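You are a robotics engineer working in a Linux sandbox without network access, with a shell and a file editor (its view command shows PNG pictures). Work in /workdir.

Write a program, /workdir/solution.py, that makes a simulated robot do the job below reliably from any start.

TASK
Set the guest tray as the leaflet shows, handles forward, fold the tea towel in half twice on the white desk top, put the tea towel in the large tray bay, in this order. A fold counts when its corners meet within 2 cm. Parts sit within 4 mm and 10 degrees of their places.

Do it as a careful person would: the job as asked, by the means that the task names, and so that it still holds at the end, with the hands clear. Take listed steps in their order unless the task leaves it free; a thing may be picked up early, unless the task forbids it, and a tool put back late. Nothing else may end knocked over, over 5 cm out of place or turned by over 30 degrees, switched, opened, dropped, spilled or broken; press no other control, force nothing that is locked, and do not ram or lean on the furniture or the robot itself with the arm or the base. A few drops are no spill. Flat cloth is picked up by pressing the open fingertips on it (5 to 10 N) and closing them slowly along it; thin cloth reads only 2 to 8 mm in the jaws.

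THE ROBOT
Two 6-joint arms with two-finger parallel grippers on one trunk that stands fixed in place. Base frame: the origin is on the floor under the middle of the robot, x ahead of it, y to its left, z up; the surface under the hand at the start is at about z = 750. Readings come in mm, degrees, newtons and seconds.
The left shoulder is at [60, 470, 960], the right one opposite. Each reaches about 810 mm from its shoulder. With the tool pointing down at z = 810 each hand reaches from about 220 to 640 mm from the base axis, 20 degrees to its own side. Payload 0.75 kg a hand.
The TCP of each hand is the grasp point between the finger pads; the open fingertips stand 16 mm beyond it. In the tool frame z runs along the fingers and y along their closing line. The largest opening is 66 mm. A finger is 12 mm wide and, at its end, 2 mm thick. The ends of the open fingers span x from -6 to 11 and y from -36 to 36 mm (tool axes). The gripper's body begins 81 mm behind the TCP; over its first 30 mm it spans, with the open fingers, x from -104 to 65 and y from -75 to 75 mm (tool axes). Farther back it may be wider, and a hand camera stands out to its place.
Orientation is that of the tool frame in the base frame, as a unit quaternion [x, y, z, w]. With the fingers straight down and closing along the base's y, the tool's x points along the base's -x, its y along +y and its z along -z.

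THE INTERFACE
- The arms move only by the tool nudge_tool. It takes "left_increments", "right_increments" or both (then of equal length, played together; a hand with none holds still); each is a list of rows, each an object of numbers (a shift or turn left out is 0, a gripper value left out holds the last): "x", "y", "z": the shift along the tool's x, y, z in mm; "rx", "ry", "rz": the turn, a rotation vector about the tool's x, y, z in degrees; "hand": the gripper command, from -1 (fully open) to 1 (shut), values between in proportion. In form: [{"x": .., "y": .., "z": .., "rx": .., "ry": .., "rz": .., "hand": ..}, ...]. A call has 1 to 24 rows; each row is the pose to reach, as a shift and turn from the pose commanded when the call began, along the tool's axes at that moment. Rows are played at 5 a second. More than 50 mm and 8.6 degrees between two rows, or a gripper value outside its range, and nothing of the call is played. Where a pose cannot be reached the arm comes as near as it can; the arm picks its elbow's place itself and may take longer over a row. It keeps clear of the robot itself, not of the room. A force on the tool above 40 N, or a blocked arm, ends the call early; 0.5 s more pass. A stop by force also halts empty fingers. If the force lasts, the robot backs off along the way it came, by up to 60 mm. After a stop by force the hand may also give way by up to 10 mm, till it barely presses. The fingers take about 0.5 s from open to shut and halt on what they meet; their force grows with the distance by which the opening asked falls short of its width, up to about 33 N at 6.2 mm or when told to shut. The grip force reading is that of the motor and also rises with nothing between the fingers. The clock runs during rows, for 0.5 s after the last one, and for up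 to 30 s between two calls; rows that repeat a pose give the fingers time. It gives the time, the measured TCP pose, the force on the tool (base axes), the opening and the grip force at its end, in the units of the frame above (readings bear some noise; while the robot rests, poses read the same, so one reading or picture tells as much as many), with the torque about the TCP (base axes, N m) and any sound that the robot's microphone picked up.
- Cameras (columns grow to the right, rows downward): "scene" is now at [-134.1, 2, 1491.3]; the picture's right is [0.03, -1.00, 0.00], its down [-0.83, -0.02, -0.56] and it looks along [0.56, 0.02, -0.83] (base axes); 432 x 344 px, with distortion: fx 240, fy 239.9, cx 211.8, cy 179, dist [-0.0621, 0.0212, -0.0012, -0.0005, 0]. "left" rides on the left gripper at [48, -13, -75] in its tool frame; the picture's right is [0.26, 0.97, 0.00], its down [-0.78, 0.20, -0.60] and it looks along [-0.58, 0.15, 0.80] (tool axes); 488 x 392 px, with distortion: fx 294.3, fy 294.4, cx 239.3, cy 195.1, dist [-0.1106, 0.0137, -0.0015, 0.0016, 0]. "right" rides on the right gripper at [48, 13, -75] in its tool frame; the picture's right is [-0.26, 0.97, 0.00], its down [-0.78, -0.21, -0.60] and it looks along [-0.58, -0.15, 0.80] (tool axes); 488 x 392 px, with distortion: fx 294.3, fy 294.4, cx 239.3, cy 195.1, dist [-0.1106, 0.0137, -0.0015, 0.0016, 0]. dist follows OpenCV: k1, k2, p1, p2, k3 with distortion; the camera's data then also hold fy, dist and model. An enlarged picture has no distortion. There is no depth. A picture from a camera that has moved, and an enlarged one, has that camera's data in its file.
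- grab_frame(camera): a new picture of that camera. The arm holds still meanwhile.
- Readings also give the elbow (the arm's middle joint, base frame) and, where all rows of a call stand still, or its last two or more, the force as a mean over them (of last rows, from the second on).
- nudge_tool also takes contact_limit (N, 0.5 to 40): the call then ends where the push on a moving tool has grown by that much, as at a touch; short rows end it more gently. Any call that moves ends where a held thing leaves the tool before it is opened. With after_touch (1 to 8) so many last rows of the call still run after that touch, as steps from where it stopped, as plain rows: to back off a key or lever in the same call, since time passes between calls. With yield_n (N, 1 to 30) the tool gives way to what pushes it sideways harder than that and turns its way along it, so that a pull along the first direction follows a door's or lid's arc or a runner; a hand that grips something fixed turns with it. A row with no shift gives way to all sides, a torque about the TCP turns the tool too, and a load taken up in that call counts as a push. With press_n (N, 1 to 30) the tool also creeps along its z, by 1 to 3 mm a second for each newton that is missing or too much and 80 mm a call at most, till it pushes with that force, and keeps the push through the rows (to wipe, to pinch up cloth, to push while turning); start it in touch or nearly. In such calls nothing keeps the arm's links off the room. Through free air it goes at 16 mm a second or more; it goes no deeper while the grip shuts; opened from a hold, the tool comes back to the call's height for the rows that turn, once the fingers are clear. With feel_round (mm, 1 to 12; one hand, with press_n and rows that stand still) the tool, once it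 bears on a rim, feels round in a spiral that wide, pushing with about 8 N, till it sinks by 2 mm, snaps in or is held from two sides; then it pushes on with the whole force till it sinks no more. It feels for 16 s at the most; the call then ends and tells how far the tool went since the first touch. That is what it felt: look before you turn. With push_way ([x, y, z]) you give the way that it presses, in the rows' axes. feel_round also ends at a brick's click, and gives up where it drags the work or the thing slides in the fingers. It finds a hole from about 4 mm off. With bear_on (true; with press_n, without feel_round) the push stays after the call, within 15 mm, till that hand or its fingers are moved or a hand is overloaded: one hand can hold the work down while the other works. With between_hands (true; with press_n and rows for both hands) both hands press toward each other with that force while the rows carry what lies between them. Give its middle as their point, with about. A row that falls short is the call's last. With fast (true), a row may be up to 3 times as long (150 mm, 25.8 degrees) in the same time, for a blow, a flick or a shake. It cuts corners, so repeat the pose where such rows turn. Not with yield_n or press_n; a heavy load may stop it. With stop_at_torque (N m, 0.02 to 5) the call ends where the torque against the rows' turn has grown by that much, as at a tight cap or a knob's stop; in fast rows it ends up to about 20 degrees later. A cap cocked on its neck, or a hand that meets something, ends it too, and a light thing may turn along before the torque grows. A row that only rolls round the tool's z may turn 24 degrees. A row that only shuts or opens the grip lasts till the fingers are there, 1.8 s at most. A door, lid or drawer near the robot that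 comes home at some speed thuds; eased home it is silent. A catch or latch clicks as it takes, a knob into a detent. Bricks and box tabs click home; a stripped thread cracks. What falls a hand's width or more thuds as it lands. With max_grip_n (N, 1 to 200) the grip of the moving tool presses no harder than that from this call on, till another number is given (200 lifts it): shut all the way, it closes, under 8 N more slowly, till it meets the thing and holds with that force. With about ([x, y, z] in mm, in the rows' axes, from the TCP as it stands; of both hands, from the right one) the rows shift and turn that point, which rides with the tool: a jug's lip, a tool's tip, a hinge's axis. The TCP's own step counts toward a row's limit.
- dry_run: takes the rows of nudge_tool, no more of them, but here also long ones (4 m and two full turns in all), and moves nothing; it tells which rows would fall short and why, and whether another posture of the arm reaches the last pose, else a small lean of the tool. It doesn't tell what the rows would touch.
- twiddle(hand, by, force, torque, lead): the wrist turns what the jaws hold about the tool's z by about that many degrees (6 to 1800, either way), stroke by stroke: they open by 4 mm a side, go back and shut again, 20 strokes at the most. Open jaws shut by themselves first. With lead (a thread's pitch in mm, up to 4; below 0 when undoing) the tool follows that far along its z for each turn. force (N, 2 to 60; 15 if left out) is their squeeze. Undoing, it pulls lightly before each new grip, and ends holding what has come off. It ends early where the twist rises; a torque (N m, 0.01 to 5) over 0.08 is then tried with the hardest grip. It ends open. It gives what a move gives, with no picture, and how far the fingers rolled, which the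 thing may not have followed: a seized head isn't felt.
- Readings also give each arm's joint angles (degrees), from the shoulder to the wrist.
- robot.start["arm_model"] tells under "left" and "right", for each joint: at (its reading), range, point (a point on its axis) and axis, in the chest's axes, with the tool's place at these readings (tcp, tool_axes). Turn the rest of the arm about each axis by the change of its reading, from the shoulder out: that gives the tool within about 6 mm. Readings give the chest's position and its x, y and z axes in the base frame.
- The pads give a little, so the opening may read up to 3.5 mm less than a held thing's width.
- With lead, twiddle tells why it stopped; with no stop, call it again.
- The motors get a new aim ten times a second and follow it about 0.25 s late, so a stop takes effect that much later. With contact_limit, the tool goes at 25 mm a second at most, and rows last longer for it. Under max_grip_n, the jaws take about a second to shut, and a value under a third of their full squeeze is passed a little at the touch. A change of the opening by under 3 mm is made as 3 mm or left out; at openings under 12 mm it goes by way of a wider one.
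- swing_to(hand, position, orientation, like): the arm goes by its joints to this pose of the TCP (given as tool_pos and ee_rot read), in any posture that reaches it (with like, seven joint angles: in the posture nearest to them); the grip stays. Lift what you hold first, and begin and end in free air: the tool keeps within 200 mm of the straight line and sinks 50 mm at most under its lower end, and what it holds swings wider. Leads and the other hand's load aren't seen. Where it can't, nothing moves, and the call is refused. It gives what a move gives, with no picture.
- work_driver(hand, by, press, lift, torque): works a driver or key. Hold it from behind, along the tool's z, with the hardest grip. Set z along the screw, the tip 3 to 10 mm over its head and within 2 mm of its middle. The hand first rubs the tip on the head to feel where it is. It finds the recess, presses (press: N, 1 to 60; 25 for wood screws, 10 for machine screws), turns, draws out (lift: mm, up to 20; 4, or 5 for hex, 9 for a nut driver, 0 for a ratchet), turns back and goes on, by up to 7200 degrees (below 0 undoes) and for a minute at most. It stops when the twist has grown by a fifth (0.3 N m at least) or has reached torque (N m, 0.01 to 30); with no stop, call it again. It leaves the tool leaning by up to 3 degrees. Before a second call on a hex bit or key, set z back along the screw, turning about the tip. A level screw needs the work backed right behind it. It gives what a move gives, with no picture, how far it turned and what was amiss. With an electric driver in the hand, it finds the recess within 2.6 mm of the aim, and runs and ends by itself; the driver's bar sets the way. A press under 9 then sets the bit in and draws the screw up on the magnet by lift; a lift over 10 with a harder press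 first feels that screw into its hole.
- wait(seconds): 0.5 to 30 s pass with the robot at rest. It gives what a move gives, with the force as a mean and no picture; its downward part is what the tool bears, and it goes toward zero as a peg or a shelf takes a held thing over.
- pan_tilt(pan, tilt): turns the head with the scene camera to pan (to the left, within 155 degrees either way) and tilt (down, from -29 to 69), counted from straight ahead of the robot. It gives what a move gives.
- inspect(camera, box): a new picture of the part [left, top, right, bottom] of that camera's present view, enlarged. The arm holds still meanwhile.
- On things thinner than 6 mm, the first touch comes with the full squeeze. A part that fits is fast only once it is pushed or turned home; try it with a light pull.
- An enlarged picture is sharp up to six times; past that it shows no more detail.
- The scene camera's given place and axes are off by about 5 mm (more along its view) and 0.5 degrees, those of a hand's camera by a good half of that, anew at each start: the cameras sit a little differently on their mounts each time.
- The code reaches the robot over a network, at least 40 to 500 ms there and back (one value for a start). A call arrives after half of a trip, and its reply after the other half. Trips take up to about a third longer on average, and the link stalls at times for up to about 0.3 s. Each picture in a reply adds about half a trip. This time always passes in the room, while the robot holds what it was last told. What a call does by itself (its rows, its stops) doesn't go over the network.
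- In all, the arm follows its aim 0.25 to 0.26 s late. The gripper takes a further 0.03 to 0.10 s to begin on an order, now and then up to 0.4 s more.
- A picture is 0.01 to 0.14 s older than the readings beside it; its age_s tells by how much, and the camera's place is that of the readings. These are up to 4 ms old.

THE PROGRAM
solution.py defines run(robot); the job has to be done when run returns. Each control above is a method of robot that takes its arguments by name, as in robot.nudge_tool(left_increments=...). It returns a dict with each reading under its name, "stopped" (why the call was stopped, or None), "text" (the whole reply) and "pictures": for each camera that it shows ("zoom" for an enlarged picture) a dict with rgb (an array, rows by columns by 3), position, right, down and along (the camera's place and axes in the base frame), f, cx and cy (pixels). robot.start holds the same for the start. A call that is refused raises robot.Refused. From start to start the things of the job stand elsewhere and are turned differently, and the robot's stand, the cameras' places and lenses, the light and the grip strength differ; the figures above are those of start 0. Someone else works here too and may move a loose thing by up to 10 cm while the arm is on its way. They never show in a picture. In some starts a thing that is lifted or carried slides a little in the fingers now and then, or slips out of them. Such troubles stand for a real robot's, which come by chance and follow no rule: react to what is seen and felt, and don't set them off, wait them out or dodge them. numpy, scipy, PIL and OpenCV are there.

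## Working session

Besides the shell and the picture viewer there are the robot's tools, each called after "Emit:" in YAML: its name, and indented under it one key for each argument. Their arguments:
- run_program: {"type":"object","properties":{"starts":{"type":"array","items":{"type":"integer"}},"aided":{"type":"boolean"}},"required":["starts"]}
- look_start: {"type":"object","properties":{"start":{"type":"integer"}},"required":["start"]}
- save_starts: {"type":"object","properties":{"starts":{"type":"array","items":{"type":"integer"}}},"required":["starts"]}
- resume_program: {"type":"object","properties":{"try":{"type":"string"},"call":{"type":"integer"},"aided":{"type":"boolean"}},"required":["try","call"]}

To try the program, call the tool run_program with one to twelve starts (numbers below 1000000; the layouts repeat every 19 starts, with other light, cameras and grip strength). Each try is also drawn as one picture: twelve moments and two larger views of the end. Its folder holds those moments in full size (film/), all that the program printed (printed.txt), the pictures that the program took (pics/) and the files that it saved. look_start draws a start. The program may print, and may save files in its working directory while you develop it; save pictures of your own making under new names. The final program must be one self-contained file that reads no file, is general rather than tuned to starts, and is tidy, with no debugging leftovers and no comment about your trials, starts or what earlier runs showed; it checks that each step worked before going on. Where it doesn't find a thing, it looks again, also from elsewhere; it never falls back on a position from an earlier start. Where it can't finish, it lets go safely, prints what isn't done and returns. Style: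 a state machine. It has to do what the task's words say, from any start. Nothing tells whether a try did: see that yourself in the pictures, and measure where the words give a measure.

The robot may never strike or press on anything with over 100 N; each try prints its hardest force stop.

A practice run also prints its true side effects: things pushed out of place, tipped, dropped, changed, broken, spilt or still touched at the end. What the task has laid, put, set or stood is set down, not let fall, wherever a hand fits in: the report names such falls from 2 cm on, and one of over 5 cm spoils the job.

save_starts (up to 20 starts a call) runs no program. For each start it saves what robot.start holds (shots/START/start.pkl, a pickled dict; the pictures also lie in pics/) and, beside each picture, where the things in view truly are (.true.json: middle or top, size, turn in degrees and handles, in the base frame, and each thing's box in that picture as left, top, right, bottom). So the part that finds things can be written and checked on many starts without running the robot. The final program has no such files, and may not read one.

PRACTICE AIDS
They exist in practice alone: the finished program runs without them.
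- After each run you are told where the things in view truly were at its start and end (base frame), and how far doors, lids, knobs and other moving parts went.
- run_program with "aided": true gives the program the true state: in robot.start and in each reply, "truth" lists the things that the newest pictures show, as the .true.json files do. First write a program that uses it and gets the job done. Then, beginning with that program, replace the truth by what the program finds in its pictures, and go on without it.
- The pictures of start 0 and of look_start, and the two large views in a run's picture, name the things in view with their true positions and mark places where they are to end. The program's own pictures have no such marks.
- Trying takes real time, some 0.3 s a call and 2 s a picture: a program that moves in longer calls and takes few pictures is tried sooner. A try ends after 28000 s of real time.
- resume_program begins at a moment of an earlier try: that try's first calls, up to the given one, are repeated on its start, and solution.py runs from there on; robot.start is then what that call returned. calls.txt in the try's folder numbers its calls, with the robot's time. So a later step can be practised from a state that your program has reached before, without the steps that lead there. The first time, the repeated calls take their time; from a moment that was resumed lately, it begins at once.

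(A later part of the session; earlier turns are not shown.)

```bash
cd /workdir && cat src/c_cell.py && cat dev1.py && cat cl.py && cat e9.py
```

```text
# --------------------------------------------------------------- work cell

TRAY_FLOOR = DESK + 5
RINGS_TO_BAY = 171.0
SEARCH_LOW, SEARCH_HIGH = np.array([180.0, -620.0]), np.array([800.0, 660.0])
SHEET_HALF_WIDTH, SHEET_LENGTH, SHEET_SLOPE = 210.0, 300.0, np.array([0.49, 0.0, 0.872])


def box_corners(low, high, top=DESK + 70):
    return np.array([(x, y, z) for x in (low[0], high[0]) for y in (low[1], high[1]) for z in (DESK, top)])


def gripper_points(opening=66.0):
    """Points on the outside of the fingers and of the gripper's body, in the tool frame."""
    points = []
    for back in (0, 8, 16, 26, 36, 50, 65, 80, 97):
        points += [(x, side * (opening / 2 + y), 16 - back) for side in (1, -1) for y in (0, 2.5 + .41 * back)
                   for x in np.linspace(max(-3 - .35 * back, -28), min(8.5 + .22 * back, 24), 3)]
    for x, y, z in (((-30, 30), 75, (-81, -115)), ((-104, -50), 27, (-84, -140)), ((36, 66), 30, (-66, -100)),
                    ((-40, 50), 38, (-115, -200))):
        points += [(a, b, c) for a in np.linspace(*x, 4) for b in np.linspace(-y, y, 2 + y // 10) for c in z]
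    return np.array(points, float)


GRIPPER = gripper_points()


class Cell:
    """The two arms, the cameras, and what is known of the desk."""

    def __init__(self, robot):
        self.robot, self.world = robot, World()
        self.arms = {side: Arm(robot, side, lambda side=side: self.world.x[self.world.arm[side]]) for side in SIDES}
        self.overview = Picture("scene", robot.start["pictures"]["scene"])
        self.leaflet = None

    def photo(self, arm):
        picture = Picture(arm.side, self.robot.grab_frame(camera=arm.side)["pictures"][arm.side], arm)
        self.world.aim(picture)
        return picture

    def zoom(self, points):
        """An enlarged scene picture that takes in these points."""
        self.world.aim(self.overview)
        pixels = np.clip(self.overview.pixels(points), 0, np.array(self.overview.light.shape[::-1]) - 1)
        box = [int(value) for value in np.r_[pixels.min(0), np.ceil(pixels.max(0))]]
        picture = Picture("scene", self.robot.inspect(camera="scene", box=box)["pictures"]["zoom"])
        self.world.aim(picture)
        return picture

    def park(self, arm):
        """Take an arm up and aside, out of the scene camera's view."""
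        outward = np.sign(SHOULDER[arm.side][1])
        self.travel(arm, tool_pose(np.array([300, 540 * outward, DESK + 260]), 10 * outward, 0))

    def clearance(self, points, but=()):
        """Least gap between the points (..., n, 3) and the desk, the leaflet and the standing things."""
        world = self.world
        gaps = [points[..., 2] - TRAY_FLOOR]
        for thing in world.holders + world.cups:
            if thing.found and thing not in but:
                offset = points - world.top(thing)
                gaps.append(np.maximum(np.linalg.norm(offset[..., :2], axis=-1) - thing.top_radius, offset[..., 2]))
                if thing.kind == "holder":
                    gaps.append(self.handle_gap(points, thing))
        if self.leaflet is not None:
            x, y, z = np.moveaxis(apply(inverse(self.leaflet), points), -1, 0)
            ahead = z * SHEET_SLOPE[0] - x * SHEET_SLOPE[2]
            gaps.append(np.max([ahead, abs(y) - SHEET_HALF_WIDTH, z - SHEET_LENGTH * SHEET_SLOPE[2]], 0) - 5)
        return np.min(gaps, 0).min(-1)

    def handle_gap(self, points, holder):
        offset = points - self.world.top(holder) - 41 * heading(holder.handle())
        return np.maximum(np.linalg.norm(offset[..., :2], axis=-1) - 9, offset[..., 2])

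    def travel(self, arm, goal, body=GRIPPER, but=()):
        """Move through free air to a pose, by the first of some routes that is clear."""
        start, end = arm.q, arm.solve(goal)
        if end is None:
            raise Trouble(f"a pose is beyond the reach of the {arm.side} arm")

        def gap(q):
            return self.clearance(apply(arm.tool(q), body), but)

        def lifted(q, height, back):
            tool = raised(arm.tool(q), height)
            tool[:2, 3] -= back * heading(q[0])[:2]
            return arm.solve(tool) if arm.margin(tool) > -8 else q

        wanted, rated = min(12, gap(start) - 2, gap(end) - 2), []
        for height, back in ((0, 0), (0, 50), (40, 0), (40, 60), (40, 130), (100, 30), (100, 130)):
            route = [start, lifted(start, height, back), lifted(end, height, back), end] if height + back else [start, end]
            least = min(gap(q) for a, b in zip(route, route[1:])
                        for q in np.linspace(a, b, 3 + int(abs(b - a).max() / 3)))
            rated.append((least, route))
            if least >= wanted:
                break
        arm.swing(max(rated, key=lambda pair: pair[0])[1])

    def find_rings(self):
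        """Find the tray by its four rings."""
        world, low, high = self.world, np.array([330.0, -260.0]), np.array([660.0, 320.0])
        for _ in range(2):
            picture = self.zoom(box_corners(low, high, DESK + 20))
            feet = [world.foot(ring) for ring in world.rings if world.spot(picture, ring, low, high, TRAY_FLOOR, .1)]
            if len(feet) < 2:
                low, high = SEARCH_LOW, SEARCH_HIGH
                continue
            low, high = np.min(feet, 0)[:2] - 110, np.max(feet, 0)[:2] + 110
        if len(world.learn(picture, world.rings)[0]) < 4:
            raise Trouble("the tray's rings were not found")

    def tray(self):
        """Pose of the tray: at the middle of the row of rings, x pointing away from the large bay."""
        feet = np.array([self.world.foot(ring) for ring in self.world.rings])
        row = np.linalg.svd(feet - feet.mean(0))[2][0]
        return pose(feet.mean(0), turn([0, 0, bearing(row * np.sign(row[1])) - 90]))

    def find_leaflet(self):
        """Find the leaning sheet behind the tray by its outline: it is warmer in tone than the room."""
        middle = self.tray()[:3, 3] * [1, 1, 0] + [90, -70, DESK]
        picture = self.zoom(np.vstack([box_corners(middle - [60, 300, 0], middle + [0, 300, 0]), middle + [200, 0, 280]]))
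        warmth = (picture.rgb[..., 0] - picture.rgb[..., 2]) / picture.light

        def outline(grow):
            corners = [side * (SHEET_HALF_WIDTH + grow) * heading(90) + up * SHEET_SLOPE for side, up in
                       ((1, -grow), (-1, -grow), (-1, SHEET_LENGTH + grow), (1, SHEET_LENGTH + grow))]
            return np.linspace(corners, np.roll(corners, 1, 0), 14)[1:-1].reshape(-1, 3)

        places, rated = middle + np.mgrid[-60:61:3, -120:121:3, 0:1].reshape(3, -1).T, []
        for yaw in range(-9, 10, 2):
            inside, outside = (sample(warmth, picture.pixels(places[:, None] + outline(grow) @ turn([0, 0, yaw]).T))
                               for grow in (-4, 4))
            scores = np.tanh((inside - outside) / .06).mean(1)
            rated.append((scores.max(), pose(places[np.argmax(scores)], turn([0, 0, yaw]))))
        score, self.leaflet = max(rated, key=lambda pair: pair[0])
        self.last_score = score
        if score < 0.25:
            raise Trouble("the leaflet was not found")

    def find_things(self, things):
        """Find holders and cups afresh, first beside the tray and then anywhere on the desk."""
        world, beside = self.world, self.tray()[1, 3] - 130
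        for thing in things:
            thing.found = False
        for low, high in (((180, -600), (790, beside)), ((180, -640), (520, beside + 40)), ((450, -640), (800, beside + 40)),
                          ((180, beside - 40), (640, beside + 320)), ((180, beside + 240), (800, 660))):
            lost = [thing for thing in things if not thing.found]
            if not lost:
                break
            picture = self.zoom(box_corners(low, high))
            spotted = [thing for thing in lost if world.spot(picture, thing, low, high, DESK + 3, 3)]
            for thing in world.learn(picture, spotted + world.rings)[1]:
                thing.found = thing.kind == "ring"

    def calibrate(self, arm):
        """Show the rings to a hand's camera from several sides, to learn the errors of its arm."""
        world, tray, side = self.world, self.tray(), np.sign(SHOULDER[arm.side][1])
        views = [(25, 0, 18, (-50, 0, 185)), (45, -85, 8, (-70, 0, 130)), (50, -40, 30, (-20, 0, 125)),
                 (70, 25, 0, (-60, 0, 150)), (30, -15, 5, (-200, 0, 190))]
        if arm.side == "left":
            views += [(60, -55, 25, (-190, 0, 300)), (60, -100, 25, (-170, 0, 290))]
        confirmed = 0
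        for along, yaw, lean, at in views:
            goal = tool_pose(apply(tray, (0, along * side, 0)), yaw * side, lean, at)
            for _ in range(20):
                if arm.margin(goal) < 12 or self.clearance(apply(goal, GRIPPER)) < 25:
                    goal[:3, 3] += 6 * unit(SHOULDER[arm.side] - goal[:3, 3])
            self.travel(arm, goal)
            picture = self.photo(arm)
            if not confirmed:
                world.seat_camera(picture)
            seen, _ = world.learn(picture, None if confirmed else world.rings, doubt=(64, 24, 12)[min(confirmed, 2)])
            confirmed += len(seen) >= 2
        if confirmed < 3:
            raise Trouble(f"the {arm.side} hand's camera did not find the rings")

import pickle, time
LOG = []
class Rec:
    def __init__(s, robot): s.r = robot; s.start = robot.start; s.Refused = robot.Refused; LOG.append(('start', {}, robot.start)); s.truth = robot.start.get('truth'); s.clock=0
    def __getattr__(s, n):
        def f(**k):
            r = getattr(s.r, n)(**k); LOG.append((n, k, r))
            if r.get('truth'): s.truth = r['truth']
            s.clock=r.get('clock',s.clock)
            return r
        return f
np.set_printoptions(linewidth=200, suppress=True, precision=1)
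DBG=open('dbg.txt','w')
def dbg(*a): print(*a,file=DBG,flush=True)
_learn=World.learn
def learn(self,picture,*a,**k):
    self.reset(self.jitter,0,JITTER_SPREAD); c0=self.frames(picture,self.x)[0]; r=_learn(self,picture,*a,**k)
    d=np.eye(4) if c0 is None else inverse(c0)@self.frames(picture,self.x)[0]
    dbg('   learn',len(LOG)-1,picture.name,len(r[0]),'missed',[str(m) for m in r[1]],'jump',d[:3,3],turn_vector(d),'jit',np.round(abs(self.x[self.jitter]/JITTER_SPREAD).max(),1)); return r
World.learn=learn
def run(robot):
    t = time.time()
    try: main(Rec(robot))
    finally:
        pickle.dump(LOG, open('log.pkl', 'wb')); print('real', round(time.time() - t), 'cpu', round(time.process_time()))
import os
NUMBER=int(os.getcwd().split('start')[-1]) if 'start' in os.getcwd() else 0
def towel(robot,tag=''):
    for t in robot.truth:
        if t['name']=='tea towel':
            c=np.array(t['own_corners'],float); dbg('  towel',tag,len(LOG)-1,c.astype(int).tolist(),t['lies_open'],t['top_z'],'near',(c[1]-c[0])[:2],'far',(c[2]-c[3])[:2]); return c
OFFSET=np.zeros(3)
def snap(C,tag=''):
    C.pic=C.zoom(box_corners((220,150),(760,630),760)); return towel(C.robot,tag)+OFFSET
def away(C,tag=''):
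    L=C.arms['left']; L.line(raised(L.tool(),30)); C.park(L); return snap(C,tag)
def tips_at(p,yaw,lean,toward=None):
    toward=yaw if toward is None else toward
    R=turn(-lean*heading(toward+90))@turn([0,0,yaw])@turn([0,180,0]); at=np.array((2.7+np.clip(-R[2,0]*46,-4.5,4.8),0,16))
    return pose(p-R@at,R),at
def least_lean(L,p,yaw,toward=None,elbow=34,l=0):
    while l<60:
        q=L.solve(tips_at(p,yaw,l,toward)[0])
        if q is not None and q[2]>elbow: break
        l+=1
    return l
def pushway(L):
    t=L.tool(); J=np.array([apply(L.tool(L.q+.1*s),(0,0,16))-apply(t,(0,0,16)) for s in np.eye(6)])/.1
    give=J.T@(np.array([.15,.15,.125,.5,.5,.5])*J[:,2]); return (t[:3,:3].T@-unit(give)).tolist()
def pinch(C,g,yaw,w=24,N=7,z=DESK+1,toward=None):
    L=C.arms['left']; g=np.array([g[0],g[1],z]); lean=least_lean(L,g,yaw,toward); T,at=tips_at(g,yaw,lean,toward)
    C.travel(L,raised(T,40)); L.jaws(w,w); L.line(raised(T,8)); L.line(raised(T,1.5),6); L.settle(g+UP*1.5,at,1.5,1)
    def st(tag): t=L.tool(); dbg('   ',tag,len(LOG)-1,'lean',lean,'tips',apply(t,at)-g,'roll',round(np.degrees(t[2,1]),2),'F',L.force,'open',L.opening,C.robot.clock)
    st('over'); L.jaws(*[w]*8,press_n=N,push_way=pushway(L)); st('pressed')
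    L.jaws(*np.linspace(w,0,int(w/4)+1),0,0,press_n=N,push_way=pushway(L)); st('closed'); C.photo(L); L.last_way*=0
    return [g,yaw,lean,toward]
def lead(C,held,path,yaw1,lean1=None,speed=14):
    L=C.arms['left']; g,yaw0,lean0,toward=held; lean1=least_lean(L,path(1),yaw1,toward) if lean1 is None else lean1
    def at(t):
        p=path(t); y=yaw0+t*(yaw1-yaw0); return tips_at(p,y,least_lean(L,p,y,toward,26,lean0+t*(lean1-lean0)),toward)[0]
    r=L.follow(at,speed); held[:3]=path(1),yaw1,lean1; dbg('    led',path(1),r,'open',L.opening,'F',L.force)
def straight(C,held,goal,yaw,speed=10):
    g=held[0]; lead(C,held,lambda t:g+t*(goal-g),yaw,speed=speed)
def spline(points):
    from scipy.interpolate import PchipInterpolator
    points=np.array(points); d=np.r_[0,np.cumsum(np.linalg.norm(np.diff(points,axis=0),axis=1))]; f=PchipInterpolator(d/d[-1],points); return lambda t:f(t)
def setup(robot):
    C=Cell(robot); L,R=C.arms['left'],C.arms['right']; W=C.world
    C.park(L)
    if not os.environ.get('MOCK'): C.find_rings(); C.find_leaflet(); C.calibrate(L); C.park(L)
    return C
def wedge(C,near,reach=25):
    pts,rgb,sh=C.pic.plan(752,near-reach-60,near+reach+60,1.5); f=np.log((rgb[...,1]+3)/(rgb[...,2]+3)); lo=np.percentile(f[sh],15)
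    f=np.clip((f-lo-.075)/.03,-1,1)*sh; sq=square_of_shifts(54,1.5).reshape(73,73,2)[...,::-1]; best=(-1,)
    for b in range(0,360,4):
        a1,a2=sq@heading(b-45)[:2],sq@heading(b+45)[:2]; m=np.minimum(a1,a2); k=np.clip(m/1.5,-1,1)*(abs(m)<9)*(np.maximum(a1,a2)<45); k=np.where(k>0,k/k[k>0].sum(),k/-k[k<0].sum())/2
        r=cv2.filter2D(f.astype(np.float32),-1,k)*(np.linalg.norm((pts-near)[...,:2],axis=-1)<reach)
        if r.max()>best[0]: best=r.max(),pts.reshape(-1,3)[r.argmax()],b
    return best[1:]
FLAT=np.array([1,1,0.])

def begin(robot):
    C=setup(robot); c=snap(C,'begin'); OFFSET[:]=np.mean([wedge(C,p)[0]-p for p in c],0)*FLAT; dbg('offset',OFFSET); return C,c+OFFSET
def axes(c): return unit((c[2]+c[3]-c[0]-c[1])*FLAT),unit((c[0]+c[3]-c[1]-c[2])*FLAT)

def arch(g,t,H): return spline([g+(t-g)*s+UP*H*h for s,h in ((0,0),(.25,.57),(.5,1),(.75,.6),(1,0))])
def part(path,a,b): return lambda x:path(a+(b-a)*x)
def hand_yaw(closing,like): return like+(closing-90-like+90)%180-90
def let_go(C,held,out,rel,w=24):
    L=C.arms['left']; C.photo(L)
    if rel==0: L.jaws(w/2,w,w); L.line(raised(L.tool(),30),8)
    if rel==1: L.jaws(w/2,w/2); straight(C,held,held[0]+25*out+8*UP,held[1],6); L.line(raised(L.tool(),25),8)
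    C.photo(L)
def fold1(C,c,H,FH,rel,hl=22,short=10):
    L=C.arms['left']; u,v=axes(c); held=pinch(C,(c[1]+c[2])/2+8*v,bearing(u),24,toward=bearing(u)); c=snap(C)
    t=(c[0]+c[3])/2*FLAT-10*v+UP*(DESK+6); lead(C,held,arch(held[0],t,H),held[1]); let_go(C,held,v,0); c=away(C,'MID')
    for i,j in ((2,3),(1,0)):
        p,b=wedge(C,c[i]); dbg('   wedge',p,b); far=1 if i==2 else -1
        held=pinch(C,p+(hl-12)*heading(b),hand_yaw(b,-30*far),24,toward=0); c=snap(C); u=unit((c[3]-c[0])*FLAT); out=heading(bearing(u)+90-40*far)
        t=c[j]*FLAT-short*out+UP*(DESK+6); path=arch(held[0],t,FH); yaw=hand_yaw(bearing(out),held[1])
        lead(C,held,part(path,0,.5),(held[1]+yaw)/2); snap(C); lead(C,held,part(path,.5,1),yaw); snap(C); let_go(C,held,out,rel); c=away(C,'FLAP')
    return c
def main(robot):
    k=(NUMBER-1)//19-1; C,c=begin(robot); L=C.arms['left']
    H,FH,rel,w,H2,side=[(100,80,0,30,150,72),(100,100,1,44,150,72),(100,120,0,60,150,72),(120,80,1,30,200,72),(120,100,0,44,200,72),(120,120,1,60,200,72),(140,100,0,44,180,30),(140,100,1,44,110,72)][k]
    dbg('VARIANT',H,FH,rel,w,H2,side); c=fold1(C,c,H,FH,rel)
    N,F=(c[0]+c[1])/2*FLAT,(c[2]+c[3])/2*FLAT; u=unit(F-N); v=np.cross(UP,u); yaw=bearing(u)
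    held=pinch(C,N+(w/2-3)*u-side*v,yaw-90,w,z=DESK+3,toward=yaw); snap(C)
    straight(C,held,held[0]+10*UP,held[1]); straight(C,held,held[0]+(260-held[0][0])*u,held[1]); c=snap(C)
    t=(c[2]+c[3])/2*FLAT-side*v-w/3*u+UP*(DESK+9); path=arch(held[0],t,H2)
    for s in (.25,.5,.75,1): lead(C,held,part(path,s-.25,s),held[1]); snap(C)
    let_go(C,held,u,0,w); c=away(C,'SECOND'); dbg('spread',c[:,:2]-c[:,:2].mean(0))
```

```bash
cd /workdir && cat src/b_vision.py
```

```text
# ---------------------------------------------------------------- pictures

class Picture:
    """An image with its lens; `camera` is the best known pose of the camera that took it."""

    def __init__(self, name, data, arm=None):
        self.name = name
        self.rgb = cv2.GaussianBlur(data["rgb"].astype(np.float32), (0, 0), 0.7)
        self.light = cv2.GaussianBlur(self.rgb.mean(2), (0, 0), 4) + 15
        self.clear = np.ones(self.light.shape, np.float32)
        u, _, v = np.linalg.svd(np.array([data["right"], data["down"], data["along"]], float).T)
        self.given = self.camera = pose(data["position"], u @ v)
        self.focal = np.array([data["f"], data.get("fy", data["f"])])
        self.centre = np.array([data["cx"], data["cy"]])
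        self.distortion = np.array(data.get("dist", np.zeros(5)), float)
        if arm:
            self.q, self.opening = arm.q, arm.opening
            self.given = inverse(chain(name, arm.q)[0]) @ self.given

    def project(self, points):
        """Pixels of points that are given in the camera's frame."""
        depth = np.maximum(points[..., 2], 1.0)
        x, y = points[..., 0] / depth, points[..., 1] / depth
        r = np.minimum(x * x + y * y, 2.5)
        k1, k2, p1, p2, k3 = self.distortion
        gain = 1 + r * (k1 + r * (k2 + r * k3))
        bent = x * gain + 2 * p1 * x * y + p2 * (r + 2 * x * x), y * gain + p1 * (r + 2 * y * y) + 2 * p2 * x * y
        return np.stack(bent, -1) * self.focal + self.centre

    def pixels(self, points):
        return self.project(apply(inverse(self.camera), points))

    def shows(self, pixels):
        return sample(self.clear, pixels) > 0.99

    def plan(self, z, low, high, step):
        """The picture laid on the level z: grid points, their colours, and which of them it shows."""
        x, y = np.meshgrid(*(np.arange(a, b, step) for a, b in zip(low[:2], high[:2])), indexing="ij")
        points = np.stack([x, y, np.full_like(x, z, float)], -1)
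        pixels = self.pixels(points)
        return points, sample(self.rgb, pixels), self.shows(pixels)


def sample(image, pixels):
    flat = pixels.reshape(-1, 2).astype(np.float32)
    padded = np.vstack([flat, np.zeros((1024 - len(flat) % 1024, 2), np.float32)]).reshape(-1, 1024, 2)
    values = cv2.remap(image, padded, None, cv2.INTER_LINEAR, borderMode=cv2.BORDER_CONSTANT)
    return values.reshape(-1, *image.shape[2:])[:len(flat)].reshape(pixels.shape[:-1] + image.shape[2:])


def tint(rgb, colour):
    """How strongly pixels have one of the four colours: about 0 for none, 1 for fully."""
    r, g, b = np.moveaxis(rgb, -1, 0)
    excess = {"red": r - np.maximum(g, b) - abs(g - b), "yellow": np.minimum(r, g) - b - abs(r - g),
              "green": g - np.maximum(r, b), "blue": b - np.maximum(r, g)}[colour]
    return np.clip(excess / (r + g + b + 20) / 0.16 - 0.25, 0, 1)


# ------------------------------------------------------------------ things

COLOURS = ("red", "yellow", "green", "blue")
HUES = {"red": (1, -.5, -.5), "yellow": (.5, .5, -1), "green": (-.6, 1, -.4), "blue": (-.7, -.3, 1),
        "grey": (1 / 3, 1 / 3, 1 / 3), "any": (0, 0, 0), "ridge": (0, 0, 0)}
SIZES = {"ring": (8.4, 31.1, 31.1), "holder": (40.0, 24.0, 29.7), "cup": (60.0, 21.4, 29.0)}  # height, radii
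# Circles that show as edges: radius, height, how the wall must face the camera, contrast, its sign.
CIRCLES = {
    "ring": [(31.1, 8.4, (-1, -.03), "own", -1), (31.1, 0, (.05, 1), "own", -1),
             (26.6, 0, (-1, -.05), "own", 1), (26.6, 6.6, (.05, .7), "own", 1)],
    "holder": [(29.7, 40, (-2, -.02), "own", -1), (29.7, 40, (.15, 2), "grey", -1),
               (26.4, 40, (-2, 2), "grey", 1), (24.0, 0, (.1, 2), "own", -1)],
    "cup": [(28.8, 60, (-2, 2), "ridge", 1),
            (24.8, 26.6, (.2, 2), "green", 1), (23.8, 19.2, (.2, 2), "green", -1)],
}
HANDLE = np.array([(34, 35.5), (38, 35.5), (42, 35), (46, 32.5), (47.7, 28), (47.2, 23), (45, 19), (41, 17)])
# A finger's corners in the tool frame, y counted from its inner face; and pairs of them that bound it in view.
FINGER = np.array([(7.18, 0, 16), (-1.77, -.06, 15.86), (-14.23, 3.32, -20), (7.88, 2.46, 16.19),
                   (14.44, 14.99, -15), (-28, 7, -60), (22, 33, -60), (22, 0, -60)], float)
FINGER_EDGES = ((0, 1), (1, 2), (3, 4))


class Thing:
    """A ring, holder or cup; `slots` are its foot's place and its tilt in the filter."""

    def __init__(self, kind, colour, slots):
        self.kind, self.colour, self.slots = kind, colour, slots
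        self.height, self.foot_radius, self.top_radius = SIZES[kind]
        self.found = False
        self.handle_votes = np.zeros(180)

    def __str__(self):
        return f"{self.colour} {self.kind}"

    def handle(self):
        """Bearing of the handle, by the votes of the pictures so far."""
        votes = np.convolve(np.tile(self.handle_votes, 3), np.ones(3), "same")[180:360]
        near = np.argmax(votes) + np.arange(-6, 7)
        weights = np.maximum(votes[near % 180] - votes.max() / 3, 0) + 1e-9
        return wrap(2 * near @ weights / weights.sum())


class Edges:
    """Points on a body's visible edges: where they should show, and where they are found."""

    def __init__(self, picture, body, view, points, along, outward, contrasts, signs):
        pixels = picture.project(apply(view, points))
        tangents = unit(picture.project(apply(view, points + .1 * along)) - pixels)
        normals = tangents[:, ::-1] * [1, -1]
        normals *= np.sign(((picture.project(apply(view, points + .1 * outward)) - pixels) * normals).sum(1))[:, None]
        keep = apply(view, points)[:, 2] > 20
        keep &= (pixels > 4).all(1) & (pixels < np.array(picture.light.shape[::-1]) - 5).all(1)
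        if body:
            keep &= picture.shows(pixels)
        self.picture, self.body = picture, body
        self.points, self.pixels, self.normals = points[keep], pixels[keep], normals[keep]
        self.ridge = (np.array(contrasts) == "ridge")[keep]
        self.hues = (np.array([HUES[name] for name in contrasts]).reshape(-1, 3) * np.c_[signs])[keep]
        self.gap = np.where(self.ridge, max(1.6, picture.focal[0] / np.linalg.norm(view[:3, 3])), 1.0)[:, None]

    def response(self, pixels):
        """How well the picture has these edges at the given pixels (..., n, 2)."""
        outside, middle, inside = (sample(self.picture.rgb, pixels + k * self.gap * self.normals) for k in (1, 0, -1))
        ridge = (2 * middle - outside - inside).mean(-1)
        strength = np.where(self.ridge, ridge, ((outside - inside) * self.hues).sum(-1))
        return strength / np.maximum(sample(self.picture.light, pixels), 15) * (outside.any(-1) & inside.any(-1))

    def scores(self, shifts):
        return np.tanh(self.response(self.pixels + shifts[:, None]) / .25).sum(1)

    def search(self, reach):
        """Find each edge within `reach` pixels across it."""
        offsets = np.arange(-reach, reach + .01, .5)
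        found = self.response(self.pixels + offsets[:, None, None] * self.normals)
        peak = (found[1:-1] >= found[:-2]) & (found[1:-1] >= found[2:])
        best = np.argmax(found[1:-1] * peak * np.exp(-.5 * (offsets[1:-1, None] / reach) ** 2), 0)
        each = np.arange(len(best))
        before, top, after = (found[best + k, each] for k in range(3))
        self.offsets = offsets[best + 1] + np.clip(.25 * (before - after) / np.minimum(before - 2 * top + after, -1e-6), -1, 1)
        self.found = self.pixels + self.offsets[:, None] * self.normals
        self.weights = np.where(peak[best, each] & (top > .04), np.minimum(top / .15, 1), 0)

    def support(self):
        return np.mean((self.weights > 0) & (abs(self.offsets) < 1.2))


def square_of_shifts(reach, step):
    line = np.arange(-reach, reach + .1, step)
    return np.stack(np.meshgrid(line, line), -1).reshape(-1, 2)


# ------------------------------------------------------------------- world

ARM_SPREAD = [3] * 6 + [.1] * 4 + [6] * 3 + [.7] * 3
MOUNT_SPREAD = [2.5, 2.5, 5, .3, .3, .3]
SCENE_SPREAD = [5, 5, 10, .5, .5, .5]
JITTER_SPREAD = [.3, .3, .3, .08, .08, .08]


class World:
    """One Kalman filter over the errors of arms and cameras and the places of all things."""

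    def __init__(self):
        self.spread = np.zeros(0)
        self.jitter = self.claim(JITTER_SPREAD)
        self.mount = {"scene": self.claim(SCENE_SPREAD), **{side: self.claim(MOUNT_SPREAD) for side in SIDES}}
        self.arm = {side: self.claim(ARM_SPREAD) for side in SIDES}
        self.rings, self.holders, self.cups = (
            [Thing(kind, colour if kind != "cup" else "white", self.claim([30] * 5)) for colour in COLOURS]
            for kind in ("ring", "holder", "cup"))
        self.things = self.rings + self.holders + self.cups
        self.x, self.covariance = np.zeros(len(self.spread)), np.diag(self.spread ** 2)

    def claim(self, spread):
        self.spread = np.r_[self.spread, spread]
        return np.arange(len(self.spread) - len(spread), len(self.spread))

    def reset(self, slots, value, spread):
        self.x[slots] = value
        self.covariance[slots] = self.covariance[:, slots] = 0
        self.covariance[slots, slots] = np.square(spread)

    def put(self, thing, foot, across, height, tilt=0.0, lean=(0, 0)):
        """Start a thing afresh at `foot`, doubting its place, height and tilt by so much."""
        self.reset(thing.slots, np.r_[foot, lean], [across, across, height, tilt + .02, tilt + .02])
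        thing.found = True

    def loosen(self, thing, across):
        self.covariance[thing.slots[:2], thing.slots[:2]] += across ** 2

    def pose(self, thing, x=None):
        return small_pose(np.r_[(self.x if x is None else x)[thing.slots], 0])

    def foot(self, thing):
        return self.x[thing.slots[:3]].copy()

    def top(self, thing):
        return apply(self.pose(thing), thing.height * UP)

    def frames(self, picture, x):
        """Poses of the tool that bears the camera (if any) and of the camera."""
        mounted = picture.given @ small_pose(x[self.mount[picture.name]])
        if picture.name == "scene":
            return None, mounted @ small_pose(x[self.jitter] / 8)
        tool = true_pose(picture.name, picture.q, x[self.arm[picture.name]]) @ small_pose(x[self.jitter])
        return tool, tool @ mounted

    def aim(self, picture):
        """Give a picture the present estimate of its camera, and blank out the fingers in it."""
        tool, picture.camera = self.frames(picture, self.x)
        if tool is not None:
            mask = np.zeros(picture.light.shape, np.uint8)
            for side in (1, -1):
                corners = (FINGER + [0, picture.opening / 2, 0]) * [1, side, 1]
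                outline = np.vstack([corners + (corners[0] - corners) * t for t in (0, .3, .6)])
                cv2.fillConvexPoly(mask, cv2.convexHull(picture.pixels(apply(tool, outline)).astype(np.int32)), 1)
            picture.clear = 1 - cv2.dilate(mask, np.ones((11, 11), np.uint8)).astype(np.float32)

    def overlaps(self, points, eye, thing, behind=False):
        """Which points the thing hides from the eye (with `behind`, also those that it backs)."""
        levels = np.linspace(0, 1, 7)
        centres = apply(self.pose(thing), np.outer(levels * thing.height, UP))
        share = (centres[:, 2] - points[..., 2:]) / (eye[2] - points[..., 2:])
        crossing = points[..., None, :2] + share[..., None] * (eye - points)[..., None, :2]
        radii = thing.foot_radius + (thing.top_radius - thing.foot_radius) * levels + 1.5
        return ((np.linalg.norm(crossing - centres[:, :2], axis=-1) < radii) & (behind | (share > 0))).any(-1)

    def hidden(self, points, eye, but):
        hidden = np.zeros(points.shape[:-1], bool)
        for other in self.holders + self.cups:
            if other.found and other is not but:
                hidden |= self.overlaps(points, eye, other)
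        return hidden

    def edges(self, picture, thing, x, frames, count=48):
        """The edges of a thing (of the fingers, for None) as they should show with the estimate x."""
        tool, camera = frames
        parts = []
        if thing is None:
            view = inverse(camera) @ tool
            for side in (1, -1):
                corners = (FINGER + [0, picture.opening / 2, 0]) * [1, side, 1]
                for a, b in FINGER_EDGES:
                    parts += [(point, corners[b] - corners[a], point - corners[:5].mean(0), "grey", 1)
                              for point in np.linspace(corners[a], corners[b], 8)[1:-1]]
        else:
            body = self.pose(thing, x)
            view, outward = inverse(camera) @ body, heading((np.arange(count) + .5) * 360 / count)
            walls = outward - UP * (thing.top_radius - thing.foot_radius) / thing.height * .8
            for radius, height, (least, most), contrast, sign in CIRCLES[thing.kind]:
                points = radius * outward + height * UP
                facing = (unit(inverse(view)[:3, 3] - points) * walls).sum(1)
                seen = (least < facing) & (facing < most) & ~self.hidden(apply(body, points), camera[:3, 3], thing)
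                parts += [(point, (-out[1], out[0], 0), out, thing.colour if contrast == "own" else contrast, sign)
                          for point, out in zip(points[seen], outward[seen])]
        vectors = (np.array([part[k] for part in parts], float).reshape(-1, 3) for k in range(3))
        return Edges(picture, thing, view, *vectors, [part[3] for part in parts], [part[4] for part in parts])

    def misfit(self, picture, edges, x):
        tool, camera = self.frames(picture, x)
        view = inverse(camera)
        points = np.vstack([apply(view @ (self.pose(e.body, x) if e.body else tool), e.points) for e in edges])
        return ((picture.project(points) - np.vstack([e.found for e in edges]))
                * np.vstack([e.normals for e in edges])).sum(1)

    def fit(self, picture, bodies, x, reaches):
        """Fit the estimate to the edges in a picture; gives it, its information, and the last edges."""
        prior = information = np.linalg.inv(self.covariance)
        for reach in reaches:
            frames = self.frames(picture, x)
            edges = [e for e in (self.edges(picture, body, x, frames) for body in bodies) if len(e.points) >= 12]
            if not edges:
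                break
            for e in edges:
                e.search(reach)
            slots = np.concatenate([self.jitter, self.mount[picture.name], self.arm.get(picture.name, []),
                                    *(e.body.slots for e in edges if e.body)]).astype(int)
            misfit = self.misfit(picture, edges, x)
            slopes = np.zeros((len(misfit), len(x)))
            for slot in slots:
                slopes[:, slot] = (self.misfit(picture, edges, x + .01 * (np.arange(len(x)) == slot)) - misfit) / .01
            trust, step = np.concatenate([e.weights for e in edges]) ** 2, np.zeros(len(x))
            for _ in range(4):
                weights = trust / (1 + ((misfit + slopes @ step) / (reach / 4)) ** 2)
                information = prior + slopes.T @ (slopes * weights[:, None])
                step = np.linalg.solve(information, prior @ (self.x - x) - slopes.T @ (weights * misfit))
            x = x + step
        return x, information, edges

    def swivel(self, picture, things, reach):
        """A first estimate for a picture whose camera may look `reach` pixels aside."""
        shifts, best = square_of_shifts(reach, 2), (-1, self.x)
        tool, camera = self.frames(picture, self.x)
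        for roll in (-5, 0, 5) if reach > 20 else (0,):
            rolled = camera @ pose(rotation=turn([0, 0, roll]))
            scores = sum(self.edges(picture, thing, self.x, (tool, rolled), 20).scores(shifts) for thing in things)
            if scores.max() > best[0]:
                across, down = np.degrees(shifts[np.argmax(scores)] / picture.focal / 1.1)
                change = rolled @ pose(rotation=turn([down, -across, 0])) @ inverse(camera)
                local, x = inverse(tool) @ change @ tool, self.x.copy()
                x[self.jitter] = np.r_[local[:3, 3], turn_vector(local)]
                best = scores.max(), x
        return best[1]

    def seat_camera(self, picture):
        """Find roughly how a hand's camera sits on its mount, from the fingers in its picture."""
        tool, camera = frames = self.frames(picture, self.x)
        edges = self.edges(picture, None, self.x, frames)
        shifts = np.mgrid[-9:9:.8, -9:9:.8, -16:16:1.2].reshape(3, -1).T
        pixels = picture.project(apply(inverse(camera) @ tool, edges.points) - shifts[:, None])
        self.x[self.mount[picture.name][:3]] += shifts[np.argmax(np.tanh(edges.response(pixels) / .25).sum(1))]

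    def slide(self, picture, thing, reach):
        """Shift a thing on its level to where the picture shows it best; gives that fit, 0 to 1."""
        edges = self.edges(picture, thing, self.x, self.frames(picture, self.x), 32)
        if len(edges.points) < 10:
            return 0.0
        top = self.top(thing)
        slopes = picture.pixels(top + np.eye(3)[:2]) - picture.pixels(top)
        shifts = square_of_shifts(reach, max(reach / 24, 1 / abs(slopes).max()))
        scores = edges.scores(shifts @ slopes)
        self.x[thing.slots[:2]] += shifts[np.argmax(scores)]
        return scores.max() / len(edges.points)

    def learn(self, picture, things=None, doubt=0):
        """Update the filter with a picture; gives the things that it confirms, and those that it misses."""
        things = [thing for thing in things or self.things if thing.found]
        self.reset(self.jitter, 0, JITTER_SPREAD)
        self.aim(picture)
        fingers = [] if picture.name == "scene" else [None]
        x = self.swivel(picture, things, doubt) if doubt else self.x
        x, _, edges = self.fit(picture, things + fingers, x, (9, 6, 4, 3, 2) if doubt else (6, 4, 2))
        missed = [e.body for e in edges if e.body and e.support() < 0.5]
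        seen = [e.body for e in edges if e.body and e.body not in missed]
        if seen:
            self.x, information, _ = self.fit(picture, seen + fingers, x, (2,))
            self.covariance = np.linalg.inv(information)
            self.aim(picture)
        for thing in seen:
            if thing.kind == "holder":
                self.vote_on_handle(picture, thing)
        return seen, missed

    def vote_on_handle(self, picture, holder):
        loops = heading(np.arange(0, 360, 2))[:, None] * HANDLE[:, :1] + UP * HANDLE[:, 1:]
        points, eye = apply(self.pose(holder), loops), picture.camera[:3, 3]
        pixels = picture.pixels(points)
        telling = picture.shows(pixels) & ~self.hidden(points, eye, holder) & ~self.overlaps(points, eye, holder, True)
        holder.handle_votes += ((tint(sample(picture.rgb, pixels), holder.colour) - .25) * telling).sum(1)

    def candidates(self, picture, thing, low, high, level, count):
        """Likely feet of things like this one within a box, by matching their top from above."""
        points, rgb, shown = picture.plan(level + thing.height, low, high, 1.5)
        radius = np.linalg.norm(square_of_shifts(39, 1.5), axis=1).reshape(53, 53)

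        def band(inner, outer):
            inside = (inner <= radius) & (radius < outer)
            return inside / inside.sum()

        if thing.kind == "cup":
            feature = np.log(rgb.min(-1) + 20)
            feature = np.clip(feature - cv2.GaussianBlur(feature, (0, 0), 1.5), -.02, .06) * shown
            kernel = band(27.6, 29.6) - band(24, 26.5)
        elif thing.kind == "holder":
            feature, kernel = tint(rgb, thing.colour), band(0, 29) - band(31, 37)
        else:
            feature, kernel = tint(rgb, thing.colour), band(26.5, 31) - band(0, 22)
        match = cv2.filter2D(feature, -1, kernel, borderType=cv2.BORDER_CONSTANT)
        peaks = (match >= cv2.dilate(match, np.ones((15, 15), np.uint8))) & (match > 0) & shown
        return (points[peaks] - thing.height * UP)[np.argsort(-match[peaks])[:count]]

    def spot(self, picture, thing, low, high, level, height_doubt):
        """Look for a thing within a box of a picture; says whether it is there."""
        self.aim(picture)
        others = [self.foot(other) for other in self.things
                  if other.found and other is not thing and (other.kind == "ring") == (thing.kind == "ring")]
        rated = [(0.0, None)]
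        for foot in self.candidates(picture, thing, low, high, level, 10 if thing.kind == "cup" else 3):
            if all(np.linalg.norm((foot - other)[:2]) > 45 for other in others):
                self.put(thing, foot, 5, height_doubt)
                rated.append((self.slide(picture, thing, 6), self.foot(thing)))
        score, foot = max(rated, key=lambda pair: pair[0])
        self.last_score = score
        thing.found = False
        if score > 0.3:
            self.put(thing, foot, 20, height_doubt)
            thing.handle_votes[:] = 0
        return thing.found
```

```bash
cd /workdir && cat show.sh tile.py mock.py names.py; ls runs/013_start58 runs/013_start58/pics | head -80; grep -v learn runs/013_start58/dbg.txt
```

```text
grep -v -e learn -e ' over ' -e ' pressed ' $1/dbg.txt | sed -e 's/, 75[0-4]\]/]/g' -e 's/  */ /g' -e 's/None//' -e 's/F \[.*\] open/open/' -e 's/F \[.*//' | cut -c1-${2:-150}
import sys,cv2,numpy as np
# usage: tile.py out cols scale gain files...
out,cols,sc,gain=sys.argv[1],int(sys.argv[2]),float(sys.argv[3]),float(sys.argv[4])
ims=[]
for f in sys.argv[5:]:
    im=cv2.imread(f)
    if im is None: print('missing',f); continue
    im=np.clip(im.astype(float)*gain,0,255).astype(np.uint8)
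    im=cv2.resize(im,None,fx=sc,fy=sc,interpolation=cv2.INTER_CUBIC if sc>1 else cv2.INTER_AREA)
    cv2.putText(im,f.split('/')[-1][:-4],(3,14),0,0.5,(0,255,255),1)
    ims.append(im)
H=max(i.shape[0] for i in ims);W=max(i.shape[1] for i in ims)
rows=(len(ims)+cols-1)//cols
o=np.zeros((rows*H,cols*W,3),np.uint8)
for k,i in enumerate(ims): o[k//cols*H:k//cols*H+i.shape[0],k%cols*W:k%cols*W+i.shape[1]]=i
cv2.imwrite(out,o)
import sys,os,pickle,runpy,numpy as np,traceback
from scipy.spatial.transform import Rotation as Ro
LOGF=os.environ.get('LOGF','/workdir/runs/011_start20/log.pkl'); LOG=pickle.load(open(LOGF,'rb'))
class Refused(Exception): pass
class Mock:
    Refused=Refused
    def __init__(s):
        s.start=LOG[0][2]; s.state={k:v for k,v in s.start.items() if k!='pictures'}; s.n=0
    def nudge_tool(s,**k):
        s.n+=1
        for side in('left','right'):
            rows=k.get(side+'_increments')
            if not rows: continue
            assert len(rows)<=24
            p,R=np.array(s.state[side+'_tool_pos']),Ro.from_quat(s.state[side+'_ee_rot']); lp,lr=np.zeros(3),Ro.identity(); m=3 if k.get('fast') else 1
            for r in rows:
                d=np.array([r.get(a,0) for a in 'xyz']); q=Ro.from_rotvec(np.radians([r.get(a,0) for a in('rx','ry','rz')]))
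                if np.linalg.norm(d-lp)>50*m or np.degrees((lr.inv()*q).magnitude())>8.6*m: raise Refused(f'row too far {d-lp} {np.degrees((lr.inv()*q).as_rotvec())}')
                lp,lr=d,q; s.state['clock']+=.2
                if 'hand' in r: s.state[side+'_opening']=max(2.1,33*(1-r['hand']))
            s.state[side+'_tool_pos']=(p+R.apply(lp)).tolist(); s.state[side+'_ee_rot']=(R*lr).as_quat().tolist()
        s.state['clock']+=.7
        return dict(s.state,stopped=None,pictures={})
    def inspect(s,**k): return [r for n,_,r in LOG if n=='inspect'][-1]
    def grab_frame(s,camera): return dict(pictures={camera:s.start['pictures'][camera]})
    def wait(s,seconds): return dict(s.state,stopped=None,pictures={})
for n in sys.argv[1:]:
    d=f'/tmp/mock/start{n}'; os.makedirs(d,exist_ok=True); os.chdir(d); os.environ['MOCK']='1'; m=Mock()
    try: runpy.run_path('/workdir/solution.py')['run'](m); print(n,'ok',m.n,round(m.state['clock']))
    except Exception: print(n,traceback.format_exc(limit=-3))
import dis,builtins,sys,types
code=compile(open('solution.py').read(),'s','exec'); known=set(dir(builtins))|{i.argval for i in dis.get_instructions(code) if i.opname in('STORE_NAME','STORE_GLOBAL')}
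def walk(c):
    for i in dis.get_instructions(c):
        if i.opname=='LOAD_GLOBAL' and i.argval not in known: print('UNDEFINED',i.argval,'in',c.co_name)
    for k in c.co_consts:
        if isinstance(k,types.CodeType): walk(k)
walk(code)
runs/013_start58:
calls.txt
dbg.txt
film
film.png
log.pkl
pics
printed.txt
solution.py

runs/013_start58/pics:
000_left.json
000_left.png
000_right.json
000_right.png
000_scene.json
000_scene.png
002_zoom.json
002_zoom.png
003_zoom.json
003_zoom.png
004_zoom.json
004_zoom.png
007_left.json
007_left.png
009_left.json
009_left.png
012_left.json
012_left.png
014_left.json
014_left.png
017_left.json
017_left.png
019_left.json
019_left.png
022_left.json
022_left.png
024_zoom.json
024_zoom.png
035_left.json
035_left.png
036_zoom.json
036_zoom.png
040_left.json
040_left.png
043_left.json
043_left.png
047_zoom.json
047_zoom.png
057_left.json
057_left.png
058_zoom.json
058_zoom.png
061_zoom.json
061_zoom.png
063_zoom.json
063_zoom.png
064_left.json
064_left.png
068_left.json
068_left.png
072_zoom.json
072_zoom.png
081_left.json
081_left.png
082_zoom.json
082_zoom.png
084_zoom.json
084_zoom.png
087_zoom.json
087_zoom.png
088_left.json
088_left.png
091_left.json
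091_left.png
095_zoom.json
095_zoom.png
104_left.json
104_left.png
105_zoom.json
  towel begin 20 [[315, 513, 752], [301, 219, 751], [718, 202, 754], [727, 500, 752]] 0.99 762.0 near [ -14. -294.] far [  -9. -298.]
offset [ 6.5 -1.8 -0. ]
VARIANT 100 120 0 60 150 72
    over 24 lean 0 tips [ 0.5 -0.3  2.8] roll -0.14 F [0.7 0.7 1.3] open 24.6 44.2
    pressed 25 lean 0 tips [ 0.3 -0.3  1.6] roll -0.37 F [ 3.1 -2.7  9.3] open 24.6 46.5
    closed 26 lean 0 tips [0.7 1.6 1.6] roll -0.36 F [ 1.3 -1.   9.5] open 2.0 54.7
  towel  28 [[316, 509, 752], [303, 211, 751], [715, 196, 754], [725, 493, 752]] 0.98 760.0 near [ -13. -298.] far [ -10. -297.]
    led [526.6 489.3 756. ] None open 2.0 F [-1.8 -0.1  1.7]
  towel MID 37 [[314, 510, 752], [411, 320, 751], [559, 308, 754], [729, 490, 752]] 0.54 776.0 near [  97. -190.] far [-170. -182.]
   wedge [564.5 306.8 752. ] 56
    over 42 lean 0 tips [ 1.7 -1.3  2.1] roll 0.02 F [ 3.2 -2.   9. ] open 24.2 78.7
    pressed 43 lean 0 tips [ 1.7 -1.4  2.2] roll -0.03 F [ 1.9 -1.4  8.3] open 24.2 80.9
    closed 44 lean 0 tips [1.4 0.5 2.2] roll 0.11 F [-2.4  0.3  7.3] open 1.2 84.5
  towel  46 [[314, 510, 752], [411, 320, 751], [566, 319, 750], [730, 487, 752]] 0.54 776.0 near [  97. -190.] far [-164. -168.]
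    led [649.  395.6 873.5] None open 1.2 F [ 3.5 -0.6  1.2]
  towel  48 [[314, 510, 752], [411, 320, 751], [641, 396, 849], [729, 490, 752]] 0.5 858.0 near [  97. -190.] far [-88. -94.]
    led [729.7 478.  756. ] None open 0.8 F [-8.6 -1.1  2.8]
  towel  50 [[328, 513, 752], [422, 323, 751], [721, 473, 752], [742, 500, 752]] 0.51 775.0 near [  94. -190.] far [-21. -27.]
  towel FLAP 57 [[328, 513, 752], [422, 323, 751], [727, 475, 772], [740, 495, 752]] 0.51 775.0 near [  94. -190.] far [-13. -20.]
   wedge [424.5 320.2 752. ] 96
    over 61 lean 0 tips [-0.2 -0.3  1.6] roll 0.05 F [-0.8 -0.1  2. ] open 23.8 109.6
    pressed 62 lean 0 tips [ 0.3 -0.3  1.3] roll -0.2 F [-0.7  0.5  9.5] open 23.8 111.8
    closed 63 lean 0 tips [1.1 1.7 1.4] roll -0.11 F [0.8 0.7 9.3] open 2.0 119.3
  towel  65 [[329, 513, 752], [422, 333, 751], [727, 475, 772], [740, 495, 752]] 0.51 775.0 near [  93. -180.] far [-13. -20.]
    led [383.  415.7 873.4] None open 2.0 F [ 4.2 -0.5 -1.1]
  towel  67 [[328, 513, 752], [377, 419, 864], [725, 481, 771], [740, 495, 752]] 0.49 870.0 near [ 49. -94.] far [-15. -14.]
    led [341.6 503.3 756. ] None open 2.0 F [ 1.7 -0.5  1.7]
  towel  69 [[330, 523, 752], [343, 503, 754], [725, 480, 771], [740, 494, 752]] 0.5 773.0 near [ 13. -20.] far [-15. -14.]
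  towel FLAP 76 [[330, 523, 752], [340, 504, 759], [725, 480, 771], [740, 494, 752]] 0.5 773.0 near [ 10. -19.] far [-15. -14.]
    over 80 lean 0 tips [ 0.2 -0.3  0.9] roll 0.07 F [-0.1 -0.1  2.4] open 60.1 142.1
    pressed 81 lean 0 tips [ 0.  -0.2  0.4] roll 0.64 F [ 0.3  0.4 11.4] open 59.7 144.3
    closed 82 lean 0 tips [-1.4 -0.2  0.2] roll 0.47 F [-1.2  1.2 13.2] open 7.8 150.7
  towel  84 [[326, 512, 751], [340, 499, 759], [717, 480, 771], [734, 493, 752]] 0.48 773.0 near [ 14. -13.] far [-17. -13.]
    led [363.7 438.1 763. ] None open 3.5 F [-1.2 -0.5 -3. ]
    led [260.2 445.  763. ] None open 3.5 F [ 2.7 -0.6 -3.1]
  towel  87 [[241, 519, 751], [243, 504, 763], [618, 481, 771], [635, 493, 752]] 0.47 779.0 near [  2. -15.] far [-17. -12.]
    led [342.7 437.8 843.7] None open 3.5 F [-3.  -0.3  0. ]
  towel  89 [[315, 496, 801], [315, 504, 835], [616, 480, 771], [634, 493, 752]] 0.38 856.0 near [0. 8.] far [-18. -13.]
    led [435.5 429.8 911. ] None open 3.5 F [-4.8 -0.7 -0.8]
  towel  91 [[410, 484, 870], [409, 493, 904], [616, 480, 771], [634, 493, 752]] 0.27 925.0 near [-1.  9.] far [-18. -13.]
    led [529.1 421.6 843.2] None open 3.5 F [-5.3  0.3  0.6]
  towel  93 [[502, 480, 803], [504, 487, 836], [616, 480, 771], [634, 493, 752]] 0.25 856.0 near [2. 7.] far [-18. -13.]
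    led [608.3 414.7 759. ] None open 3.5 F [-7.7  1.5  1.7]
  towel  95 [[573, 484, 758], [587, 474, 770], [621, 481, 771], [635, 493, 752]] 0.23 777.0 near [ 14. -10.] far [-14. -12.]
  towel SECOND 102 [[580, 494, 758], [592, 483, 768], [627, 487, 767], [635, 493, 751]] 0.23 781.0 near [ 12. -11.] far [-8. -6.]
spread [[-28.5   4.8]
 [-16.5  -6.2]
 [ 18.5  -2.2]
 [ 26.5   3.8]]
```

```bash
cd /workdir && ls runs/013_start58/pics/*zoom.png | tail -12 | tr '\n' ' '; python3 tile.py v/a.png 4 0.8 1.0 $(ls runs/013_start58/pics/*zoom.png | tail -8); python3 -c "
import cv2;print(cv2.imread('/workdir/v/a.png').shape)"
```

```text
runs/013_start58/pics/072_zoom.png runs/013_start58/pics/082_zoom.png runs/013_start58/pics/084_zoom.png runs/013_start58/pics/087_zoom.png runs/013_start58/pics/095_zoom.png runs/013_start58/pics/105_zoom.png runs/013_start58/pics/108_zoom.png runs/013_start58/pics/110_zoom.png runs/013_start58/pics/113_zoom.png runs/013_start58/pics/115_zoom.png runs/013_start58/pics/117_zoom.png runs/013_start58/pics/125_zoom.png (548, 1384, 3)
```

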